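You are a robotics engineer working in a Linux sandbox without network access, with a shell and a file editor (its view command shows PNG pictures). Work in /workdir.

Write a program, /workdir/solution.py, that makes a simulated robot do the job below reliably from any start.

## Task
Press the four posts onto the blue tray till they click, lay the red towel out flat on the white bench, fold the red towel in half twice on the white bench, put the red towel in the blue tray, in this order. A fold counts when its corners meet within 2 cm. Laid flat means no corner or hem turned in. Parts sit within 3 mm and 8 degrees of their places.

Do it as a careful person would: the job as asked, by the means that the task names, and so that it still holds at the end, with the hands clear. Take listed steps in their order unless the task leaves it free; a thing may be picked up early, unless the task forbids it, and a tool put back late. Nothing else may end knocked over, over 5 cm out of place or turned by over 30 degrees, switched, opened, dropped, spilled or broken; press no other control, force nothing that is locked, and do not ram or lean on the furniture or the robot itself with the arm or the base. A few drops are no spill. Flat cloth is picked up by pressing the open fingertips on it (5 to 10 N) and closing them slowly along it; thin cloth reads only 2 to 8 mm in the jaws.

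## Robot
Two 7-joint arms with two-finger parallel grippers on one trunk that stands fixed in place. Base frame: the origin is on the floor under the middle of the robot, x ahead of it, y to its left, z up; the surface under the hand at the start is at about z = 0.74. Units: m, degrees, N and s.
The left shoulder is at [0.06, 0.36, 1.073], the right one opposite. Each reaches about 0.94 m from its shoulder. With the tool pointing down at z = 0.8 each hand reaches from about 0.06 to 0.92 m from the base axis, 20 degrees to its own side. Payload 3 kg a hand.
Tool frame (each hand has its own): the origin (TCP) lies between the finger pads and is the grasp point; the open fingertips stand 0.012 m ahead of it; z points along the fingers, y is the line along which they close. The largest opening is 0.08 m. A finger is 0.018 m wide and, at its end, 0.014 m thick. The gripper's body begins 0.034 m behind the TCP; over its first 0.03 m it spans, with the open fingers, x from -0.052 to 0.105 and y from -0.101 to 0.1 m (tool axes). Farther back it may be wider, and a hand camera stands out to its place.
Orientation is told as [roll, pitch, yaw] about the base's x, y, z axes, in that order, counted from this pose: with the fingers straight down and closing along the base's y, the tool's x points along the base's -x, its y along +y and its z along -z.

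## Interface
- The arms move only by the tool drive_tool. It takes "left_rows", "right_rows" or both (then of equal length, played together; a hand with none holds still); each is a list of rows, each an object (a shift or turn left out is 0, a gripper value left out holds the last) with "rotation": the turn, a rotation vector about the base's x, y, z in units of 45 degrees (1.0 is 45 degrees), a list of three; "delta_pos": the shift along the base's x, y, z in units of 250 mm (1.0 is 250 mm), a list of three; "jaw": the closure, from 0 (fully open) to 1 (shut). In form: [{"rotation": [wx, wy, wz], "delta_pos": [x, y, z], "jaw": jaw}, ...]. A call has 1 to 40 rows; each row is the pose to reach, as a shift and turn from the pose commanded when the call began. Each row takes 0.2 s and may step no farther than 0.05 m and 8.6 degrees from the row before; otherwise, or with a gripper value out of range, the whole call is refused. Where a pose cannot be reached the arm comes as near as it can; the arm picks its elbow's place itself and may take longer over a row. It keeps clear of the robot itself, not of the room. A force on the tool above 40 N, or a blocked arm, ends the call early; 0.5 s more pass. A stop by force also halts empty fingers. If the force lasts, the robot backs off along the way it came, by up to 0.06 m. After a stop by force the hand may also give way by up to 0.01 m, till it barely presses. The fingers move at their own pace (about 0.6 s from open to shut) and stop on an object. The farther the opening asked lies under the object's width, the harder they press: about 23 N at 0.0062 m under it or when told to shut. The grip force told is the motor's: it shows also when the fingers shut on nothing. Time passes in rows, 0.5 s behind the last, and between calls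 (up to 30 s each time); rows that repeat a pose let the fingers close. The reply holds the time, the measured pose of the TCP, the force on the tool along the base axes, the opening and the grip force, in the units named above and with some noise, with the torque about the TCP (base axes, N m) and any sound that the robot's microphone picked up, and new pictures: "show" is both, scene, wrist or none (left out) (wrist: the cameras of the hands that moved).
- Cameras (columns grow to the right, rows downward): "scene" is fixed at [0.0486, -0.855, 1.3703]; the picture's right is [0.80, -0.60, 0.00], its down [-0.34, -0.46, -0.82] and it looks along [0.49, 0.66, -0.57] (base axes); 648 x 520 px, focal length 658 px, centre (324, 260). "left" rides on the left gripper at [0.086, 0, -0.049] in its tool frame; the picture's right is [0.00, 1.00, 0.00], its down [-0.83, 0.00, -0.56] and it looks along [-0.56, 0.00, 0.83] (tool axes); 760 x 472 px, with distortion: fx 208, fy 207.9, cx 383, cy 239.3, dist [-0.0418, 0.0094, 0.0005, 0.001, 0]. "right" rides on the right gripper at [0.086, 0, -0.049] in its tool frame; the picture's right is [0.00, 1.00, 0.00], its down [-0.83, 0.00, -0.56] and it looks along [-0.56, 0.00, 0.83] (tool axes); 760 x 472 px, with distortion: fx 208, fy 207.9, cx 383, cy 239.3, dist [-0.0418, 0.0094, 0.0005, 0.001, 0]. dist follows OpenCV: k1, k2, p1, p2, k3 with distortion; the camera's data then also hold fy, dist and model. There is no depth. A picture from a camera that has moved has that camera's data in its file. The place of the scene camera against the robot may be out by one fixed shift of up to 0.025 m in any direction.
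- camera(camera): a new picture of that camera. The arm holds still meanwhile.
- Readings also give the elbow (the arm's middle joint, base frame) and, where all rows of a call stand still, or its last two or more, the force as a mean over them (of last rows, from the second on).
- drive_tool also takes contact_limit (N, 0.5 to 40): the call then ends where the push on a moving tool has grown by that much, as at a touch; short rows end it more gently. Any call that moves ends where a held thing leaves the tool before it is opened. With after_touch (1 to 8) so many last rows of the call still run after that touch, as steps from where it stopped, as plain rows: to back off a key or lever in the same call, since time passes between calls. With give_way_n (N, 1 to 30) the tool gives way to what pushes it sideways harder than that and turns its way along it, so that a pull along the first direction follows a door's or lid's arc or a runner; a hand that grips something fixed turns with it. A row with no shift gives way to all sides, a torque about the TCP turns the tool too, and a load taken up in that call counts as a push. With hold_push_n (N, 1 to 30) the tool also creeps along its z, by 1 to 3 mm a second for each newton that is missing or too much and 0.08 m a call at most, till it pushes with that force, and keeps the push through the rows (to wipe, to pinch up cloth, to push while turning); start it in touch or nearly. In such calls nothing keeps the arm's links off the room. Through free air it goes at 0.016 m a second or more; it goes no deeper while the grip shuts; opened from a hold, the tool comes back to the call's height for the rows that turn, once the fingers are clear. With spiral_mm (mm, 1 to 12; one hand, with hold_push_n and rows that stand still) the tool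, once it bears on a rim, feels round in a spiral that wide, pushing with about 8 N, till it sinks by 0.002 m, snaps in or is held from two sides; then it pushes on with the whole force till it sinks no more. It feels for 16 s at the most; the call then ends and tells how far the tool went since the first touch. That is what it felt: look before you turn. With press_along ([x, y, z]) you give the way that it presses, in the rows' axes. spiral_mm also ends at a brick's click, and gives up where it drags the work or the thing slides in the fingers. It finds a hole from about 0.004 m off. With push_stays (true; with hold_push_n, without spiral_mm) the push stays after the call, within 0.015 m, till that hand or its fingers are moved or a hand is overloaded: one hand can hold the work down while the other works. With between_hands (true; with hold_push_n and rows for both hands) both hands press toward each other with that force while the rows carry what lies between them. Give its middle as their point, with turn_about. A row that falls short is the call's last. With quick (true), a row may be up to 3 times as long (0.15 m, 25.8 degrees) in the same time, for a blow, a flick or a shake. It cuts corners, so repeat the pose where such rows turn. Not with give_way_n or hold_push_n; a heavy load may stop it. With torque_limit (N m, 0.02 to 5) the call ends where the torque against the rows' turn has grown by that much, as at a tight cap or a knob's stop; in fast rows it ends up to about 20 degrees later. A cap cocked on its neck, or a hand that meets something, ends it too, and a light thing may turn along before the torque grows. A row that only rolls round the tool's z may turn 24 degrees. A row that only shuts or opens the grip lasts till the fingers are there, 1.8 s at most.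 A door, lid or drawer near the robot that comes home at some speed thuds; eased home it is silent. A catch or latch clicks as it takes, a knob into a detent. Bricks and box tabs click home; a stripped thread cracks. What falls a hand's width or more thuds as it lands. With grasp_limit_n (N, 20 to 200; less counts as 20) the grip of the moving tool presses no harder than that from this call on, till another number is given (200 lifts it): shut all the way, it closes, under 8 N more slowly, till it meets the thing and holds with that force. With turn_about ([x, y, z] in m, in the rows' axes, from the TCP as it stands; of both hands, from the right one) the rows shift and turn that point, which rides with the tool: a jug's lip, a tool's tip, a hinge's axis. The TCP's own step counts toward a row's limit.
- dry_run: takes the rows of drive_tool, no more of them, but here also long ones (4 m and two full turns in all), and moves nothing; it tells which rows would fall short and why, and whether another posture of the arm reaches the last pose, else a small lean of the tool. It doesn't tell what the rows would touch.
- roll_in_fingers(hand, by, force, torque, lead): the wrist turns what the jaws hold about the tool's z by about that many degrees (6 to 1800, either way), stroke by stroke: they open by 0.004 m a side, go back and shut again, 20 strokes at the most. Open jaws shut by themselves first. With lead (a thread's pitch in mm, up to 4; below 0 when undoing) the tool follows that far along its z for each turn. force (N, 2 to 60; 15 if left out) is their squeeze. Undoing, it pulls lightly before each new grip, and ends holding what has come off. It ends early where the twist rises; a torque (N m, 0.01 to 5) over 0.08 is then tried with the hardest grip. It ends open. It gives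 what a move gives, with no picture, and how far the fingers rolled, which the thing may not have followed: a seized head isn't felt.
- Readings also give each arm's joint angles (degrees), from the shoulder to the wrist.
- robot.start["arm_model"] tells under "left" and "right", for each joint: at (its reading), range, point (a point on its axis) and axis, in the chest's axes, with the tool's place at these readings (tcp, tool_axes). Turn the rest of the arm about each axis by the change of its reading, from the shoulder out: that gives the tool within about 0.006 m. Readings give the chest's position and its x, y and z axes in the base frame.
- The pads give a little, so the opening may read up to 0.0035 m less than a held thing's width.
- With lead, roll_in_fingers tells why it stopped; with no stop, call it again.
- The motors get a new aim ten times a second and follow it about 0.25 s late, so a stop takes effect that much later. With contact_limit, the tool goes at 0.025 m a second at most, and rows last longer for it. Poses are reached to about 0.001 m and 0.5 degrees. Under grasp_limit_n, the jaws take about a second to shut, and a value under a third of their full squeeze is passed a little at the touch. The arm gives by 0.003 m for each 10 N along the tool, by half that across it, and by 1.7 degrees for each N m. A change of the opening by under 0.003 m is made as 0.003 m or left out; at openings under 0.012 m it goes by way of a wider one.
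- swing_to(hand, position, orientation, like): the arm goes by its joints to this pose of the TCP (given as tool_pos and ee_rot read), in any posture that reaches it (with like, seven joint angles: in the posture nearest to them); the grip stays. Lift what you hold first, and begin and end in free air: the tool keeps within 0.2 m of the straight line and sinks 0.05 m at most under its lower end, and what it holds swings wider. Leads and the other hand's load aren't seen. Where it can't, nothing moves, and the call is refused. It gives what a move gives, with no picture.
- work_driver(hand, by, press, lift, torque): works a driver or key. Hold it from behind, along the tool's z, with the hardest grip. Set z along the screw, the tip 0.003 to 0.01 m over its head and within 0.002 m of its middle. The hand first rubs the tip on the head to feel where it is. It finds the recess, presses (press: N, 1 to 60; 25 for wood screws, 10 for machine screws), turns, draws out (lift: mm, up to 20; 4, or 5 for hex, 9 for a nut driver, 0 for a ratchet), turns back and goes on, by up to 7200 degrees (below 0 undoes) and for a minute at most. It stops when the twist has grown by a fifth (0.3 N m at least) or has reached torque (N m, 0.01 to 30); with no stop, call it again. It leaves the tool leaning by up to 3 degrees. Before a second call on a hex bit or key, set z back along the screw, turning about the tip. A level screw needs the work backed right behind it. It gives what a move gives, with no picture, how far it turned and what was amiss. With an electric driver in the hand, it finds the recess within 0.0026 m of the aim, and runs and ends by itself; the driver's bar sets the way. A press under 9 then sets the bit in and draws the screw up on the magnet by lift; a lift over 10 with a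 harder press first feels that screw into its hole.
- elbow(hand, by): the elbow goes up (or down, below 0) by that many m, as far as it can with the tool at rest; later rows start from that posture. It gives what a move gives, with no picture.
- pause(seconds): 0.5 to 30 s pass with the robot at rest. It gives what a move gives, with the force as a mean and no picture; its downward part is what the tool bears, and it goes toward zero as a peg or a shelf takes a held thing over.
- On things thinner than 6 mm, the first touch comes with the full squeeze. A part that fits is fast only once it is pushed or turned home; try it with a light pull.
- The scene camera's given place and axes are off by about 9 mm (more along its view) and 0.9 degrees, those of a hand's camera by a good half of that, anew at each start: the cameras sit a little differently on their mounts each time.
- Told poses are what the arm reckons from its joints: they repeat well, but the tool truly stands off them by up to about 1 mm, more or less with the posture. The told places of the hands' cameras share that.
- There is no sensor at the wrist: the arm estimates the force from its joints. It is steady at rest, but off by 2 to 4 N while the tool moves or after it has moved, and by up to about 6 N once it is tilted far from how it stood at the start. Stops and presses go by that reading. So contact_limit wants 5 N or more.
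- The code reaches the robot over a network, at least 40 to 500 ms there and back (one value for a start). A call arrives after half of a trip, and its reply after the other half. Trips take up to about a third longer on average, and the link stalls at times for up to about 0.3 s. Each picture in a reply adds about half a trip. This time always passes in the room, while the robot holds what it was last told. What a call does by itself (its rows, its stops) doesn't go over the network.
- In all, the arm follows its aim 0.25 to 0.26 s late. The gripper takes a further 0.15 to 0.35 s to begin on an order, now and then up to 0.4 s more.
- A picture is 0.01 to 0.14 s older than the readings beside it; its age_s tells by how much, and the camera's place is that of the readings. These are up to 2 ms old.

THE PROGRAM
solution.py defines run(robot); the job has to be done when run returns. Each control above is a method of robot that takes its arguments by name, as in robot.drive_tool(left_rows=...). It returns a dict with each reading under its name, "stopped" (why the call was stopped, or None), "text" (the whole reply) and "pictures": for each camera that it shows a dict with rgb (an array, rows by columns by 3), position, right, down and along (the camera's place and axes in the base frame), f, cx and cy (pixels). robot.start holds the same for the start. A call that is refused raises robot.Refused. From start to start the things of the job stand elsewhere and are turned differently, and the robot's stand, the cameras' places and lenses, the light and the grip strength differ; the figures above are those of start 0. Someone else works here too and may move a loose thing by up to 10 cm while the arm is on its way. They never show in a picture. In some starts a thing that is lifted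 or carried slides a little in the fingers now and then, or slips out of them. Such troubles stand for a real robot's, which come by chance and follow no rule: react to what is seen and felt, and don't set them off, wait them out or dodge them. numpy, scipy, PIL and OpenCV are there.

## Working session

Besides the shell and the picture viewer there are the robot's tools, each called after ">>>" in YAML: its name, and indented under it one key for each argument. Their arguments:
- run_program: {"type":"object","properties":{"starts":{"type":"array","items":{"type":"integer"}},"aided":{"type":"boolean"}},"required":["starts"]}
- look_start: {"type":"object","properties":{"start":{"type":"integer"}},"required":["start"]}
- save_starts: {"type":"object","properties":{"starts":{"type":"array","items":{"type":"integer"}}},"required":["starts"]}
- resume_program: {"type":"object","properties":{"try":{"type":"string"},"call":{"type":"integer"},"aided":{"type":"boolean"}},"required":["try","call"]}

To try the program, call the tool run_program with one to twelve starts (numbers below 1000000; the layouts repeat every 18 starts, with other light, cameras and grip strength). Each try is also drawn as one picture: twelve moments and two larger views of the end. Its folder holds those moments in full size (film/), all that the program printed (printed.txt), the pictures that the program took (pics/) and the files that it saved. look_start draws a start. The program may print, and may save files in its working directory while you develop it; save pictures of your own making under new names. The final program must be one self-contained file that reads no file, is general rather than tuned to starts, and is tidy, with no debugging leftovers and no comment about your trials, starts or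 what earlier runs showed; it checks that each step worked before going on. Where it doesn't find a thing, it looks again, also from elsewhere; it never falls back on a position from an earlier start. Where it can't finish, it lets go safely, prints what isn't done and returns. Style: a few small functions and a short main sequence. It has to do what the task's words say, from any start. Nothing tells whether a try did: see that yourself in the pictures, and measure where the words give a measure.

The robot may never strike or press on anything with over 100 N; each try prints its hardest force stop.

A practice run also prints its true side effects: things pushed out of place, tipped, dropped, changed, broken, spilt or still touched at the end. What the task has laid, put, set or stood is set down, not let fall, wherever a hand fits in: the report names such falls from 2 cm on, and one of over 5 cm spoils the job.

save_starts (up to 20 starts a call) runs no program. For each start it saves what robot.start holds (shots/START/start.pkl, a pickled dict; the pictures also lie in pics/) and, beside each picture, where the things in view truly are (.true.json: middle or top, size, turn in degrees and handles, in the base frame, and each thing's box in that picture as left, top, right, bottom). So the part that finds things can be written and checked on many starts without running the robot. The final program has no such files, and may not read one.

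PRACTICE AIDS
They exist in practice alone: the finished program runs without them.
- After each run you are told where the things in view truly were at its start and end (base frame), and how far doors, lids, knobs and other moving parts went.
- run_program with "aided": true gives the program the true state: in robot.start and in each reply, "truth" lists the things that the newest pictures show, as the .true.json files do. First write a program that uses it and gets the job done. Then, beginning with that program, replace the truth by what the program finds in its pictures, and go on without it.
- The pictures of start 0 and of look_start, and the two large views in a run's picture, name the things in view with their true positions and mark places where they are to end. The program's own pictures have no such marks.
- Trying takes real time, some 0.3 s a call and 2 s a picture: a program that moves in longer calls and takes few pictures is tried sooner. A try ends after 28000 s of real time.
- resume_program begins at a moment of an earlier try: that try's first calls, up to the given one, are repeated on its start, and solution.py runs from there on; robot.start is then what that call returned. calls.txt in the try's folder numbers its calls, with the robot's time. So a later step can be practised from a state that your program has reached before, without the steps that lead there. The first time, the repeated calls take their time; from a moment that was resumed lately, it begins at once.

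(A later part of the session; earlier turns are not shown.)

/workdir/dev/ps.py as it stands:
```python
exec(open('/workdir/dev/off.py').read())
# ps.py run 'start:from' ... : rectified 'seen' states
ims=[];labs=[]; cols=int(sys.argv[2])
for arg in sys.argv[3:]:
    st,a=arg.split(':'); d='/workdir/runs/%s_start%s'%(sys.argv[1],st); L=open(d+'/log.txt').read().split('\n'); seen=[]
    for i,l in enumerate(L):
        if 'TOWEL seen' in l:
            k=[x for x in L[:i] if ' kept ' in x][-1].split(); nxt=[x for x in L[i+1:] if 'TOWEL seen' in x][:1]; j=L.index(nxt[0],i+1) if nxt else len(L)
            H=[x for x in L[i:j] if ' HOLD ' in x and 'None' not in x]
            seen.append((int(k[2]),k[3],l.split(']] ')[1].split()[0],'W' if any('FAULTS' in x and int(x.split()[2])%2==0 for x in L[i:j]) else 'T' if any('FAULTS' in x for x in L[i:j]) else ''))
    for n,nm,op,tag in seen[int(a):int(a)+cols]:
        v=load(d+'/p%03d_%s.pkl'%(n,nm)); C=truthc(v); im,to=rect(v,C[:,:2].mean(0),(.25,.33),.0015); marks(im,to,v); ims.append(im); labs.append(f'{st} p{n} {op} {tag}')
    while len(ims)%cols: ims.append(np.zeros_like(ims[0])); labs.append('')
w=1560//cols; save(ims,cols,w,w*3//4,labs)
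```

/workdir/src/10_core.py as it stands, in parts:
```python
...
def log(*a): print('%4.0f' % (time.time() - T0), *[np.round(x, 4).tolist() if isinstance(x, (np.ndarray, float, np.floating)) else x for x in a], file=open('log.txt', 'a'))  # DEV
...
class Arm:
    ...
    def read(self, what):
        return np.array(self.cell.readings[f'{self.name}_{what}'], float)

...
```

View /workdir/v/a.png

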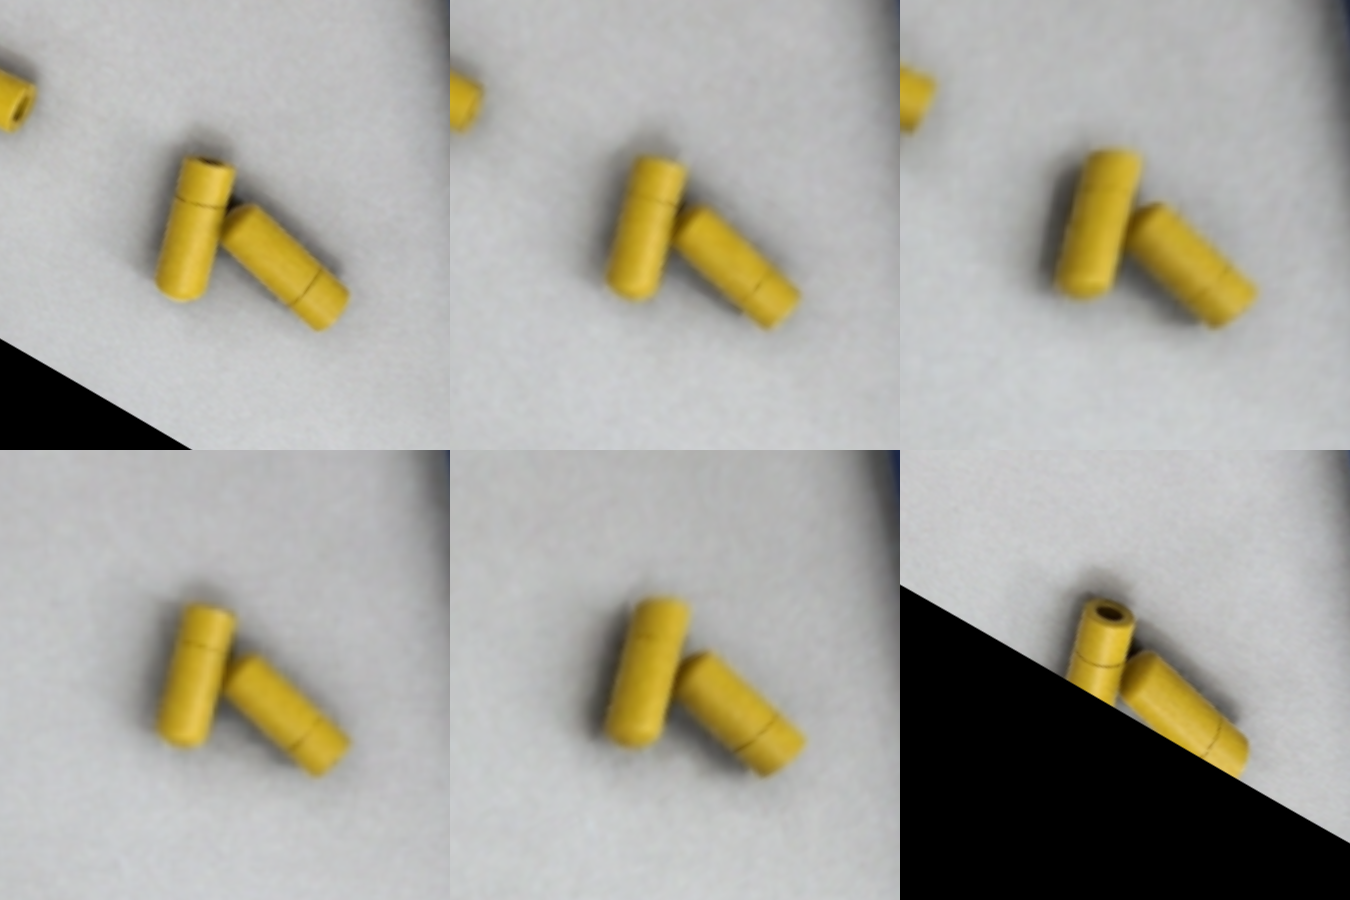

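```bash
cd /workdir; for s in 60 68; do sed -n '/STAGE posts/,/STAGE flat/p' runs/085_start$s/log.txt | grep "FAULTS\|RECT\|PINCH\|HOLD\|AIM\|SLID\|ALONE\|seen" | awk '/HOLD/{if($NF=="None"){n++;next}} {if(n){print "   ("n" holds None)";n=0} print}' | cut -c1-175 | sed -n '/FAULTS 0/,$p' | head -48; echo ======; done; python3 dev/ps.py 085 6 60:3 68:3
```

```text
 736 FAULTS 0 4
 736 HOLD ['left'] [0.6611, 0.5271, 0.0, 40.8151] [0.6914, 0.5533, 0.003, 40.8151] [0.0]
   (1 holds None)
 742 AIM left 0 [0.002, 0.0026] 0.002
 773 HOLD ['left'] [0.4487, 0.5171, 0.0, 130.8151] [0.4226, 0.5474, 0.003, 130.8151] [0.6]
   (1 holds None)
 778 AIM left 0 [0.0046, 0.013] 0.0035
 807 HOLD ['left'] [0.3989, 0.1233, 0.0, 220.8151] [0.3686, 0.0972, 0.003, 220.8151] [0.6]
 807 HOLD ['right'] [0.3989, 0.1233, 0.0, 220.8151] [0.3686, 0.0972, 0.003, 220.8151] [0.0]
 816 AIM right 0 None 0.0305
 838 HOLD ['left'] [0.6285, 0.1102, 0.0, -49.1849] [0.6546, 0.0799, 0.003, -49.1849] [0.0]
 838 HOLD ['right'] [0.6285, 0.1102, 0.0, -49.1849] [0.6546, 0.0799, 0.003, -49.1849] [0.0827]
 847 AIM left 0 [-0.0201, 0.0165] 0.0254
 878 TOWEL seen [[0.371, 0.111, 0.742], [0.648, 0.084, 0.751], [0.705, 0.592, 0.741], [0.384, 0.601, 0.754]] 0.88 0.764 {}
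 878 RECT [0.3142, 0.4885, 0.3146, 0.5046] 0.9036 [0.0063, 0.0, 0.0064, 0.0]
 878 FAULTS 1 4
 878 HOLD ['right', 'left'] [0.4128, 0.3479, 0.0, -6.6949] [0.7206, 0.2841, 0.003, -10.0] [0.0, 0.34]
 889 AIM right 0 [0.0094, 0.0007] 0.0086
 891 AIM left 0 [-0.0088, 0.0021] 0.0016
 932 PINCH ['right', 'left'] [0.0032, 0.0026]
1058 TOWEL seen [[0.743, 0.049, 0.745], [0.402, 0.106, 0.741], [0.505, 0.61, 0.741], [0.813, 0.516, 0.741]] 0.91 0.76 {}
1058 RECT [0.3148, 0.5018, 0.3221, 0.504] 0.92 [0.0, 0.0032, 0.0007, 0.0046]
1058 FAULTS 2 4
1058 HOLD ['left'] [0.7565, 0.4973, 0.0, 33.9298] [0.7897, 0.5196, 0.003, 33.9298] [0.0]
   (1 holds None)
1064 AIM left 0 [0.0107, -0.0003] 0.0025
1088 HOLD ['left'] [0.5321, 0.5476, 0.0, 123.9298] [0.5098, 0.5808, 0.003, 123.9298] [0.0]
   (1 holds None)
1093 AIM left 0 [0.0082, 0.0036] 0.0066
1116 HOLD ['left'] [0.4516, 0.1386, 0.0, 213.9298] [0.4184, 0.1162, 0.003, 213.9298] [0.263]
1116 HOLD ['right'] [0.4516, 0.1386, 0.0, 213.9298] [0.4184, 0.1162, 0.003, 213.9298] [0.0]
1129 AIM right 0 [0.0067, 0.003] 0.0062
1152 HOLD ['left'] [0.6827, 0.0847, 0.0, -56.0702] [0.7051, 0.0515, 0.003, -56.0702] [0.0]
1152 HOLD ['right'] [0.6827, 0.0847, 0.0, -56.0702] [0.7051, 0.0515, 0.003, -56.0702] [0.6]
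1162 AIM left 0 None 0.0106
1188 TOWEL seen [[0.746, 0.056, 0.744], [0.407, 0.11, 0.741], [0.509, 0.611, 0.741], [0.817, 0.517, 0.743]] 0.9 0.761 {}
1188 RECT [0.3153, 0.5002, 0.3187, 0.5006] 0.9107 [0.0001, 0.003, 0.0002, 0.0045]
1188 FAULTS 3 4
1189 HOLD ['right', 'left'] [0.505, 0.3443, 0.0, -10.9781] [0.7206, 0.2841, 0.003, -10.0] [0.0, 0.0]
1198 AIM right 0 [-0.0013, -0.0014] 0.0013
1200 AIM left 0 [0.0057, 0.004] 0.0043
1235 PINCH ['right', 'left'] [0.0105, 0.0104]
1340 TOWEL seen [[0.372, 0.088, 0.746], [0.708, 0.017, 0.748], [0.809, 0.525, 0.743], [0.484, 0.558, 0.741]] 1.0 0.753 {}
1340 RECT [0.3569, 0.5092, 0.3509, 0.5059] 1.0247 [0.0037, 0.017, 0.005, 0.0007]
1340 FAULTS 4 1
1341 HOLD ['left'] [0.4922, 0.5318, 0.0, 124.2157] [0.4697, 0.5649, 0.003, 124.2157] [0.1601]
   (1 holds None)
1348 AIM left 0 None 0.0203
======
 770 FAULTS 0 2
 770 HOLD ['left'] [0.6772, 0.399, 0.0, 45.5927] [0.7052, 0.4276, 0.003, 45.5927] [0.0]
   (1 holds None)
 775 AIM left 0 [0.012, -0.0094] 0.0077
 798 HOLD ['left'] [0.4602, 0.3895, 0.0, 135.5927] [0.4316, 0.4175, 0.003, 135.5927] [0.7616]
 798 HOLD ['right'] [0.4602, 0.3895, 0.0, 135.5927] [0.4316, 0.4175, 0.003, 135.5927] [1.3701]
 803 AIM left 0 [0.0006, 0.0047] 0.0018
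 833 TOWEL seen [[0.777, -0.066, 0.741], [0.425, -0.061, 0.741], [0.411, 0.438, 0.741], [0.702, 0.438, 0.741]] 0.95 0.757 {}
 833 RECT [0.3113, 0.4967, 0.3558, 0.5093] 0.9785 [0.0022, 0.002, 0.003, 0.0041]
 833 FAULTS 1 2
   (14 holds None)
 841 TOWEL seen [[0.777, -0.066, 0.741], [0.425, -0.061, 0.741], [0.411, 0.438, 0.741], [0.702, 0.438, 0.741]] 0.95 0.757 {}
 841 RECT [0.312, 0.4964, 0.3561, 0.5102] 0.9782 [0.0023, 0.002, 0.0036, 0.0048]
 841 FAULTS 2 2
 841 HOLD ['left'] [0.6816, 0.3985, 0.0, 46.5174] [0.7092, 0.4276, 0.003, 46.5174] [0.0]
   (1 holds None)
 845 AIM left 0 [0.0073, -0.0043] 0.0055
 864 HOLD ['left'] [0.4545, 0.3953, 0.0, 136.5174] [0.4255, 0.4229, 0.003, 136.5174] [0.7993]
 864 HOLD ['right'] [0.4545, 0.3953, 0.0, 136.5174] [0.4255, 0.4229, 0.003, 136.5174] [1.4096]
 869 AIM left 0 [0.0007, -0.0013] 0.002
 895 TOWEL seen [[0.777, -0.066, 0.741], [0.425, -0.061, 0.741], [0.412, 0.441, 0.741], [0.704, 0.437, 0.741]] 0.96 0.756 {}
 895 RECT [0.312, 0.4988, 0.3552, 0.51] 0.9825 [0.0008, 0.001, 0.0025, 0.0038]
 895 FAULTS 3 2
   (14 holds None)
 907 TOWEL seen [[0.777, -0.066, 0.741], [0.425, -0.061, 0.741], [0.412, 0.441, 0.741], [0.704, 0.437, 0.741]] 0.96 0.756 {}
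 907 RECT [0.3119, 0.4995, 0.3557, 0.5109] 0.9835 [0.0011, 0.0013, 0.0032, 0.0039]
 907 FAULTS 4 2
 908 HOLD ['left'] [0.6828, 0.4001, 0.0, 46.4976] [0.7103, 0.4291, 0.003, 46.4976] [0.0]
   (1 holds None)
 912 AIM left 0 [-0.0021, 0.0045] 0.0037
 931 HOLD ['left'] [0.4557, 0.3979, 0.0, 136.4976] [0.4267, 0.4255, 0.003, 136.4976] [0.786]
 932 HOLD ['right'] [0.4557, 0.3979, 0.0, 136.4976] [0.4267, 0.4255, 0.003, 136.4976] [1.493]
 937 AIM left 0 [-0.0012, -0.0035] 0.0013
 966 TOWEL seen [[0.777, -0.066, 0.741], [0.425, -0.061, 0.741], [0.412, 0.441, 0.741], [0.7, 0.435, 0.741]] 0.95 0.757 {}
 966 RECT [0.3069, 0.4988, 0.3561, 0.5085] 0.9786 [0.0, 0.0011, 0.003, 0.0048]
 966 FAULTS 5 2
   (14 holds None)
 973 TOWEL seen [[0.777, -0.066, 0.741], [0.425, -0.061, 0.741], [0.412, 0.441, 0.741], [0.7, 0.435, 0.741]] 0.95 0.757 {}
 973 RECT [0.3074, 0.4981, 0.3555, 0.5091] 0.9804 [0.0, 0.0008, 0.0022, 0.0045]
 973 FAULTS 6 2
 973 HOLD ['left'] [0.6784, 0.3975, 0.0, 46.4976] [0.7059, 0.4265, 0.003, 46.4976] [0.0]
   (1 holds None)
 978 AIM left 0 [0.0019, 0.0026] 0.0015
1001 HOLD ['left'] [0.4558, 0.3971, 0.0, 136.4976] [0.4268, 0.4246, 0.003, 136.4976] [0.7871]
1001 HOLD ['right'] [0.4558, 0.3971, 0.0, 136.4976] [0.4268, 0.4246, 0.003, 136.4976] [1.4703]
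1007 AIM left 0 [0.0015, 0.0004] 0.0037
1035 TOWEL seen [[0.777, -0.066, 0.741], [0.425, -0.061, 0.741], [0.416, 0.444, 0.741], [0.705, 0.438, 0.741]] 0.96 0.756 {}
1035 RECT [0.3095, 0.5008, 0.3554, 0.5119] 0.9864 [0.0003, 0.0012, 0.0021, 0.0045]
======
```

View /workdir/v/a.png

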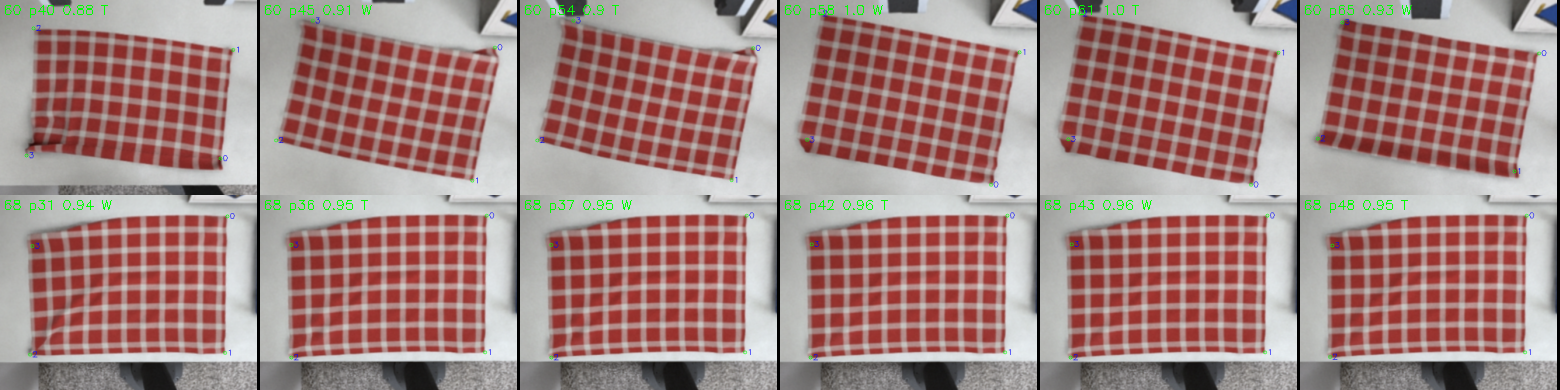

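```bash
cd /workdir; cat > dev/tC2.py <<'EOF'
import sys,glob,re,ast,itertools,numpy as np
np.set_printoptions(suppress=True,linewidth=200)
def tr(l): m=re.search(r'(\[\[.*\]\]) (\S+)',l); return np.array(ast.literal_eval(m.group(1)))
for k in '12':
  rows=[]
  for d in sorted(glob.glob('/workdir/runs/06[15]_*')+glob.glob('/workdir/runs/08[045]_*')):
    L=open(d+'/log.txt').read().split('\n')
    for i,l in enumerate(L):
        if 'STAGE fold'+k not in l or 'RECT' not in L[i-1] or 'seen' not in L[i-2]: continue
        c=tr(L[i-2]); dd=lambda i,j:int(1000*np.linalg.norm((c[i]-c[j])[:2]))
        e=max(dd(0,3),dd(1,2)) if k=='1' else max(dd(i,j) for i,j in itertools.combinations(range(4),2))
        m=re.search(r'RECT (\[.*?\]) (\S+) (\[.*\])',L[i-1]); f=lambda s:(1000*np.array(ast.literal_eval(s))).round().astype(int)
        rows.append((e,d.split('/')[-1],L[i-3].split()[2:4],f(m.group(1)),round(float(m.group(2)),2),f(m.group(3))))
  print('fold',k)
  for r in sorted(rows,key=lambda r:r[0]): print(*r)
EOF
python3 dev/tC2.py
```

```text
fold 1
5 085_start61 ['36', 'left'] [248 354 252 351] 1.0 [1 3 4 0]
6 084_start1 ['6', 'left'] [247 353 252 347] 1.01 [0 0 2 0]
6 085_start64 ['41', 'left'] [248 357 257 352] 1.01 [0 2 9 1]
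6 085_start67 ['52', 'left'] [252 360 246 354] 1.01 [0 4 1 4]
8 061_start31 ['115', 'left'] [244 356 251 356] 1.01 [2 0 2 1]
9 085_start54 ['42', 'left'] [258 358 261 352] 1.05 [1 4 6 0]
10 085_start69 ['60', 'left'] [261 356 259 358] 1.06 [0 0 0 2]
11 061_start21 ['42', 'left'] [255 355 255 354] 1.02 [6 1 1 3]
11 061_start33 ['39', 'left'] [252 353 240 348] 1.01 [1 0 2 0]
11 065_start46 ['56', 'left'] [251 353 251 362] 1.01 [5 3 0 8]
12 061_start28 ['94', 'left'] [257 356 248 362] 1.01 [14  3  0  1]
12 085_start68 ['122', 'left'] [251 363 254 351] 1.03 [0 0 4 0]
13 085_start68 ['77', 'left'] [255 359 247 351] 1.02 [1 7 1 3]
14 065_start36 ['77', 'left'] [250 351 256 360] 1.01 [5 2 2 7]
14 080_start9 ['49', 'left'] [253 364 247 353] 1.02 [ 7 10  0  0]
14 085_start65 ['49', 'left'] [255 352 251 359] 1.02 [6 1 3 6]
15 061_start24 ['62', 'left'] [255 355 254 353] 1.03 [3 0 0 4]
15 061_start34 ['74', 'left'] [248 350 249 353] 0.99 [2 0 2 2]
16 065_start19 ['54', 'left'] [244 352 258 366] 1.02 [5 0 3 7]
16 065_start26 ['47', 'left'] [252 348 253 363] 1.03 [7 0 1 9]
16 065_start47 ['55', 'left'] [250 351 255 363] 1.02 [ 0  0  1 13]
17 065_start23 ['52', 'left'] [258 351 248 354] 1.04 [8 1 0 2]
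20 061_start25 ['46', 'left'] [254 357 254 348] 1.02 [2 0 0 3]
20 085_start66 ['48', 'left'] [256 353 262 364] 1.06 [8 0 2 1]
22 061_start22 ['39', 'left'] [253 356 250 351] 1.02 [5 0 4 6]
27 065_start30 ['83', 'left'] [256 354 261 373] 1.04 [15  0  0 26]
32 061_start32 ['59', 'left'] [257 353 262 361] 1.06 [0 3 4 0]
33 085_start60 ['98', 'left'] [266 339 259 351] 1.03 [ 1 11  0  5]
51 085_start58 ['42', 'left'] [256 350 247 358] 1.03 [6 1 0 5]
59 061_start29 ['48', 'left'] [251 348 252 355] 1.0 [0 6 3 2]
88 065_start135 ['51', 'left'] [244 352 252 357] 1.01 [2 0 4 4]
fold 2
8 085_start61 ['45', 'left'] [177 256 178 247] 1.03 [5 0 1 2]
9 084_start1 ['15', 'left'] [182 251 181 257] 1.07 [2 2 1 2]
10 065_start19 ['65', 'left'] [185 255 178 259] 1.08 [0 3 0 0]
10 085_start68 ['132', 'left'] [185 258 185 250] 1.07 [1 3 2 5]
10 085_start69 ['70', 'left'] [184 252 170 252] 1.03 [11  2  0  6]
11 061_start31 ['122', 'left'] [178 255 181 266] 1.08 [1 2 4 3]
13 085_start66 ['57', 'left'] [170 252 182 254] 1.02 [6 3 7 8]
16 061_start33 ['46', 'left'] [178 258 179 264] 1.07 [0 7 0 1]
18 061_start24 ['69', 'left'] [190 257 176 252] 1.05 [14  2  3  1]
18 061_start34 ['81', 'left'] [186 252 180 263] 1.08 [0 9 0 0]
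19 061_start21 ['50', 'left'] [182 261 183 255] 1.07 [4 1 4 2]
21 085_start54 ['51', 'left'] [178 254 185 256] 1.05 [ 5  3  3 12]
23 061_start28 ['101', 'left'] [178 254 177 267] 1.05 [5 0 6 1]
23 065_start46 ['67', 'left'] [188 256 174 263] 1.07 [13  2  0  4]
24 061_start25 ['53', 'left'] [182 253 173 245] 1.0 [12  2 10 10]
24 085_start64 ['50', 'left'] [184 256 180 256] 1.07 [13  2  0  2]
26 061_start22 ['46', 'left'] [181 253 184 251] 1.05 [ 2  1 18  2]
29 085_start67 ['61', 'left'] [176 252 189 260] 1.06 [0 7 1 4]
37 065_start47 ['66', 'left'] [196 273 159 264] 1.09 [ 0 24  4  2]
46 085_start65 ['58', 'left'] [200 244 174 265] 1.08 [31  2  4  0]
47 061_start32 ['66', 'left'] [192 264 176 275] 1.11 [19  1  3 13]
67 061_start29 ['55', 'left'] [177 258 180 257] 1.05 [4 0 1 4]
84 065_start26 ['58', 'left'] [165 259 178 264] 0.99 [ 5  1  5 16]
92 065_start135 ['62', 'left'] [173 262 174 265] 1.05 [10  1  1  5]
150 085_start58 ['51', 'left'] [169 258 184 255] 0.99 [ 0  2 18 14]
227 080_start9 ['59', 'left'] [158 234 190 252] 0.98 [ 0  0  3 18]
255 085_start60 ['107', 'left'] [148 241 171 262] 1.19 [ 0  0 17  4]
282 065_start23 ['63', 'left'] [184 258 175 252] 1.13 [11 14  0 10]
302 085_start68 ['86', 'left'] [199 205 217 245] 1.17 [ 3 12 38  2]
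```

```bash
cd /workdir; for s in 64 65 67; do sed -n '/STAGE fold1/,/STAGE fold2/p' runs/085_start$s/log.txt | grep -v " plan \|HOLD" | cut -c1-150 | grep "AIM\|kept\|BELOW\|TOWEL\| t " | sed 's/ F .*w / w /; s/ q .*//' | awk '/AIM/{f=1} f' | head -40; echo; done
```

```text
1012 AIM right 0 [-0.0005, -0.0011] 0.0037
1014 kept 43 left
1014 AIM left 0 [0.0017, -0.0011] 0.0047
1016   t 456.3 left [0.4858, 0.1896, 0.866, -74.5, 12.3] w 0.0634 0.1
1016   t 456.3 right [0.5406, -0.0067, 0.8661, -254.5, 0.1] w 0.0627 0.1
1020   t 458.4 left [0.4504, 0.2023, 0.7625, -74.5, 12.3] w 0.0634 0.1
1020   t 458.4 right [0.5095, -0.0164, 0.7621, -254.5, 0.1] w 0.0627 0.0
1037   t 462.0 right [0.5399, -0.0069, 0.7542, -254.6, 0.0] w 0.0038 37.7
1057   t 466.0 left [0.4811, 0.2126, 0.7561, -74.5, 12.0] w 0.003 29.9
1063   t 467.0 left [0.4806, 0.2137, 0.7646, -74.6, 11.9] w 0.0022 27.4
1063   t 467.0 right [0.5391, -0.0084, 0.7618, -254.6, 0.0] w 0.0038 38.0
1063 TOWEL taken [[0.473, 0.203, 0.754], [0.765, 0.304, 0.741], [0.764, 0.308, 0.743], [0.476, 0.197, 0.789]] 0.46 0.789 {'03': 7, '12': 4}
1078   t 469.9 left [0.4786, 0.2117, 0.9109, -74.5, 12.0] w 0.0022 27.1
1078   t 469.9 right [0.5403, -0.0068, 0.9107, -254.6, 0.0] w 0.0038 38.3
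1094   t 472.7 left [0.6006, 0.2463, 0.8256, -74.5, 12.0] w 0.0022 27.2
1094   t 472.7 right [0.6601, 0.0266, 0.8265, -254.5, -2.3] w 0.0038 37.7
1096 kept 44 right
1096 BELOW right [0.7611, 0.0556] [0.01, 0.0154] 0.0035
1100 kept 45 left
1100 BELOW left [0.68, 0.2877] [-0.0062, 0.0039] 0.0025
1100 TOWEL near [[0.592, 0.234, 0.819], [0.682, 0.288, 0.741], [0.682, 0.292, 0.743], [0.595, 0.229, 0.85]] 0.27 0.85 {'03': 6, '12': 4}
1113   t 475.7 left [0.6439, 0.2613, 0.7649, -74.5, 12.0] w 0.0022 26.9
1113   t 475.7 right [0.7213, 0.0469, 0.7648, -254.3, -7.2] w 0.004 38.1
1115 kept 46 scene
1115 TOWEL landed [[0.635, 0.249, 0.758], [0.681, 0.29, 0.741], [0.68, 0.294, 0.743], [0.637, 0.245, 0.788]] 0.25 0.788 {'01': 62, '02': 64, '03': 4, 
1129   t 478.2 left [0.6679, 0.268, 0.8094, -74.5, 12.0] w 0.0202 0.0
1129   t 478.2 right [0.7456, 0.0533, 0.8092, -254.3, -7.2] w 0.02 0.0
1131 kept 47 scene
1131 TOWEL released [[0.618, 0.251, 0.748], [0.681, 0.29, 0.741], [0.68, 0.294, 0.743], [0.619, 0.248, 0.759]] 0.25 0.771 {'01': 74, '02': 75, '03': 3
1135   t 480.5 left [0.6074, 0.2519, 0.7642, -74.5, 12.0] w 0.0 28.0
1135   t 480.5 right [0.6843, 0.0369, 0.7637, -254.2, -7.2] w 0.0 29.6
1145   t 482.6 right [0.6848, 0.0378, 0.7568, -254.0, -7.3] w 0.0 28.9
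1155   t 484.6 left [0.6077, 0.2523, 0.7587, -74.0, 12.0] w 0.0 28.5
1171   t 487.1 left [0.6455, 0.2629, 0.7591, -74.2, 12.1] w 0.08 0.1
1171   t 487.1 right [0.7223, 0.048, 0.7577, -254.2, -7.1] w 0.08 0.1
1179   t 489.1 left [0.6521, 0.2408, 0.868, -74.0, 11.9] w 0.08 0.0
1179   t 489.1 right [0.7264, 0.0349, 0.8656, -254.1, -7.2] w 0.08 0.1
1181 kept 48 right
1182 kept 49 left
1182 TOWEL folded [[0.692, 0.27, 0.762], [0.688, 0.29, 0.741], [0.688, 0.294, 0.743], [0.707, 0.278, 0.75]] 0.26 0.762 {'01': 20, '02': 24, '03': 17, 

1671 AIM right 0 [-0.005, -0.0019] 0.0007
1673 kept 51 left
1673 AIM left 0 [0.0029, -0.0008] 0.0076
1675   t 631.7 left [0.5756, 0.2143, 0.8661, -98.7, 0.2] w 0.0629 0.0
1675   t 631.7 right [0.5398, -0.0103, 0.8656, -278.9, 0.1] w 0.0634 0.2
1679   t 633.8 left [0.5474, 0.2186, 0.762, -98.7, 0.1] w 0.0629 0.0
1679   t 633.8 right [0.5031, -0.0072, 0.7623, -278.9, 0.1] w 0.0634 0.0
1698   t 638.5 right [0.5359, -0.0112, 0.754, -278.9, -0.3] w 0.0097 18.8
1717   t 642.5 left [0.5787, 0.213, 0.7545, -99.1, -0.1] w 0.0033 20.1
1725   t 644.5 left [0.5779, 0.2138, 0.7631, -99.0, 0.0] w 0.0033 20.1
1725   t 644.5 right [0.5349, -0.0121, 0.7624, -278.9, 0.1] w 0.0042 19.8
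1725 TOWEL taken [[0.573, 0.205, 0.75], [0.861, 0.175, 0.748], [0.872, 0.175, 0.741], [0.575, 0.204, 0.754]] 0.46 0.774 {'03': 2, '12': 11}
1740   t 647.4 left [0.5752, 0.2146, 0.9111, -99.0, -0.1] w 0.0033 20.2
1740   t 647.4 right [0.5399, -0.0108, 0.9104, -278.9, 0.1] w 0.0042 20.3
1753   t 650.4 left [0.6991, 0.1955, 0.8253, -99.0, 0.0] w 0.0033 19.8
1753   t 650.4 right [0.6629, -0.0291, 0.8265, -278.9, -1.3] w 0.004 20.3
1755 kept 52 right
1755 BELOW right [0.774, -0.0437] [0.0167, 0.0176] 0.0074
1758 kept 53 left
1758 BELOW left [0.7885, 0.1882] [-0.005, -0.0071] 0.0077
1758 TOWEL near [[0.692, 0.187, 0.813], [0.78, 0.195, 0.749], [0.792, 0.195, 0.741], [0.696, 0.186, 0.816]] 0.25 0.839 {'01': 88, '03': 4, '12': 12, '
1771   t 653.9 left [0.7455, 0.1802, 0.765, -98.5, -0.7] w 0.0033 20.4
1771   t 653.9 right [0.7323, -0.0485, 0.7652, -279.0, -9.4] w 0.004 20.0
1774 kept 54 scene
1774 TOWEL landed [[0.738, 0.172, 0.753], [0.782, 0.199, 0.747], [0.793, 0.2, 0.741], [0.743, 0.17, 0.756]] 0.25 0.78 {'01': 52, '02': 62, '03': 5, '1
1786   t 656.6 left [0.7702, 0.1762, 0.8097, -98.5, -0.6] w 0.0205 0.0
1786   t 656.6 right [0.757, -0.0526, 0.8088, -279.1, -9.6] w 0.02 0.0
1788 kept 55 scene
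1788 TOWEL released [[0.744, 0.175, 0.775], [0.779, 0.201, 0.747], [0.79, 0.202, 0.741], [0.748, 0.168, 0.771]] 0.25 0.776 {'01': 44, '02': 53, '03': 
1792   t 659.2 left [0.7083, 0.1862, 0.7635, -98.5, -1.0] w 0.0 13.8
1792   t 659.2 right [0.6945, -0.0426, 0.7633, -279.0, -9.5] w 0.0 15.7
1800   t 661.3 right [0.6954, -0.0414, 0.7568, -278.7, -9.3] w 0.0 15.4
1808   t 663.5 left [0.7087, 0.1863, 0.7566, -98.6, -1.2] w 0.0 14.1
1820   t 666.0 left [0.7477, 0.1803, 0.757, -98.7, -1.1] w 0.0801 0.0
1820   t 666.0 right [0.7347, -0.0466, 0.7577, -278.6, -9.3] w 0.0801 0.1
1827   t 667.9 left [0.748, 0.1822, 0.8637, -98.7, -0.8] w 0.0801 0.1
1827   t 667.9 right [0.7315, -0.0653, 0.8649, -278.8, -9.1] w 0.0801 0.1
1828 kept 56 right
1830 kept 57 left
1830 TOWEL folded [[0.815, 0.174, 0.744], [0.778, 0.202, 0.747], [0.789, 0.204, 0.741], [0.795, 0.173, 0.747]] 0.27 0.76 {'01': 46, '02': 40, '03': 20

1403 AIM right 0 [0.0023, 0.0029] 0.001
1405 kept 54 left
1405 AIM left 0 [0.0001, 0.0007] 0.0024
1407   t 574.6 left [0.6424, 0.232, 0.8659, -104.6, 0.1] w 0.0629 0.1
1407   t 574.6 right [0.5879, 0.0207, 0.8661, 75.5, -0.1] w 0.0633 0.1
1411   t 576.8 left [0.6732, 0.2249, 0.7621, -104.5, 0.0] w 0.0629 0.1
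1411   t 576.8 right [0.6206, 0.0158, 0.7616, 75.5, 0.0] w 0.0633 0.1
1425   t 580.3 right [0.5922, 0.0245, 0.7551, 75.6, 0.0] w 0.0074 3.8
1446   t 583.8 left [0.6443, 0.2321, 0.754, -104.4, 0.0] w 0.0046 14.5
1454   t 585.5 left [0.6425, 0.2332, 0.7617, -104.4, 0.2] w 0.0046 14.8
1454   t 585.5 right [0.5904, 0.0234, 0.7636, 75.6, 0.0] w 0.0032 23.2
1454 TOWEL taken [[0.294, 0.087, 0.741], [0.588, 0.011, 0.741], [0.587, 0.004, 0.765], [0.299, 0.083, 0.745]] 0.46 0.773 {'03': 6, '12': 7}
1472   t 588.4 left [0.6906, 0.2178, 0.9112, -104.4, -0.2] w 0.0046 14.4
1472   t 588.4 right [0.6373, 0.0108, 0.9105, 75.6, -1.2] w 0.0032 22.7
1487   t 591.3 left [0.569, 0.2488, 0.8262, -104.4, -0.2] w 0.0046 14.9
1487   t 591.3 right [0.5151, 0.0412, 0.826, 75.5, -0.4] w 0.0032 23.5
1489 kept 55 right
1490 BELOW right [0.4128, 0.0545] [0.0084, -0.0008] 0.0009
1493 kept 56 left
1493 BELOW left [0.4689, 0.2986] [0.0149, -0.009] 0.0074
1493 TOWEL near [[0.411, 0.055, 0.741], [0.513, 0.03, 0.804], [0.512, 0.022, 0.828], [0.416, 0.051, 0.746]] 0.27 0.838 {'03': 6, '12': 8, '13': 99}
1508   t 594.7 left [0.5034, 0.2663, 0.7638, -104.4, 0.3] w 0.0046 14.4
1508   t 594.7 right [0.4564, 0.0588, 0.7656, 75.4, 0.2] w 0.0032 23.1
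1510 kept 57 scene
1510 TOWEL landed [[0.408, 0.056, 0.741], [0.459, 0.044, 0.747], [0.453, 0.039, 0.767], [0.41, 0.054, 0.745]] 0.26 0.777 {'01': 52, '02': 48, '03': 3,
1520   t 597.3 left [0.4788, 0.273, 0.8089, -104.4, 0.3] w 0.0196 0.0
1520   t 597.3 right [0.4321, 0.0643, 0.8088, 75.4, 0.2] w 0.0203 0.0
1522 kept 58 scene
1522 TOWEL released [[0.408, 0.055, 0.741], [0.45, 0.047, 0.759], [0.439, 0.042, 0.765], [0.41, 0.054, 0.746]] 0.26 0.772 {'01': 43, '02': 34, '03': 2
1526   t 599.7 left [0.5408, 0.2568, 0.7626, -104.4, 0.4] w 0.0 18.7
1526   t 599.7 right [0.4932, 0.0491, 0.7638, 75.4, 0.1] w 0.0 17.7
1534   t 601.8 right [0.4931, 0.0496, 0.7571, 75.4, 0.0] w 0.0 17.4
1542   t 603.9 left [0.5401, 0.2566, 0.7566, -104.4, 0.1] w 0.0 19.0
1554   t 606.4 left [0.5017, 0.2666, 0.7578, -104.4, 0.3] w 0.08 0.1
1554   t 606.4 right [0.4557, 0.0595, 0.7582, 75.4, -0.1] w 0.08 0.5
1560   t 608.4 left [0.5016, 0.2665, 0.8665, -104.4, 0.3] w 0.08 0.1
1560   t 608.4 right [0.4546, 0.0587, 0.8653, 75.4, 0.2] w 0.0798 0.0
1561 kept 59 right
1563 kept 60 left
1563 TOWEL folded [[0.408, 0.051, 0.741], [0.434, 0.044, 0.751], [0.405, 0.045, 0.745], [0.411, 0.048, 0.745]] 0.26 0.761 {'01': 27, '02': 7, '03': 4,
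```

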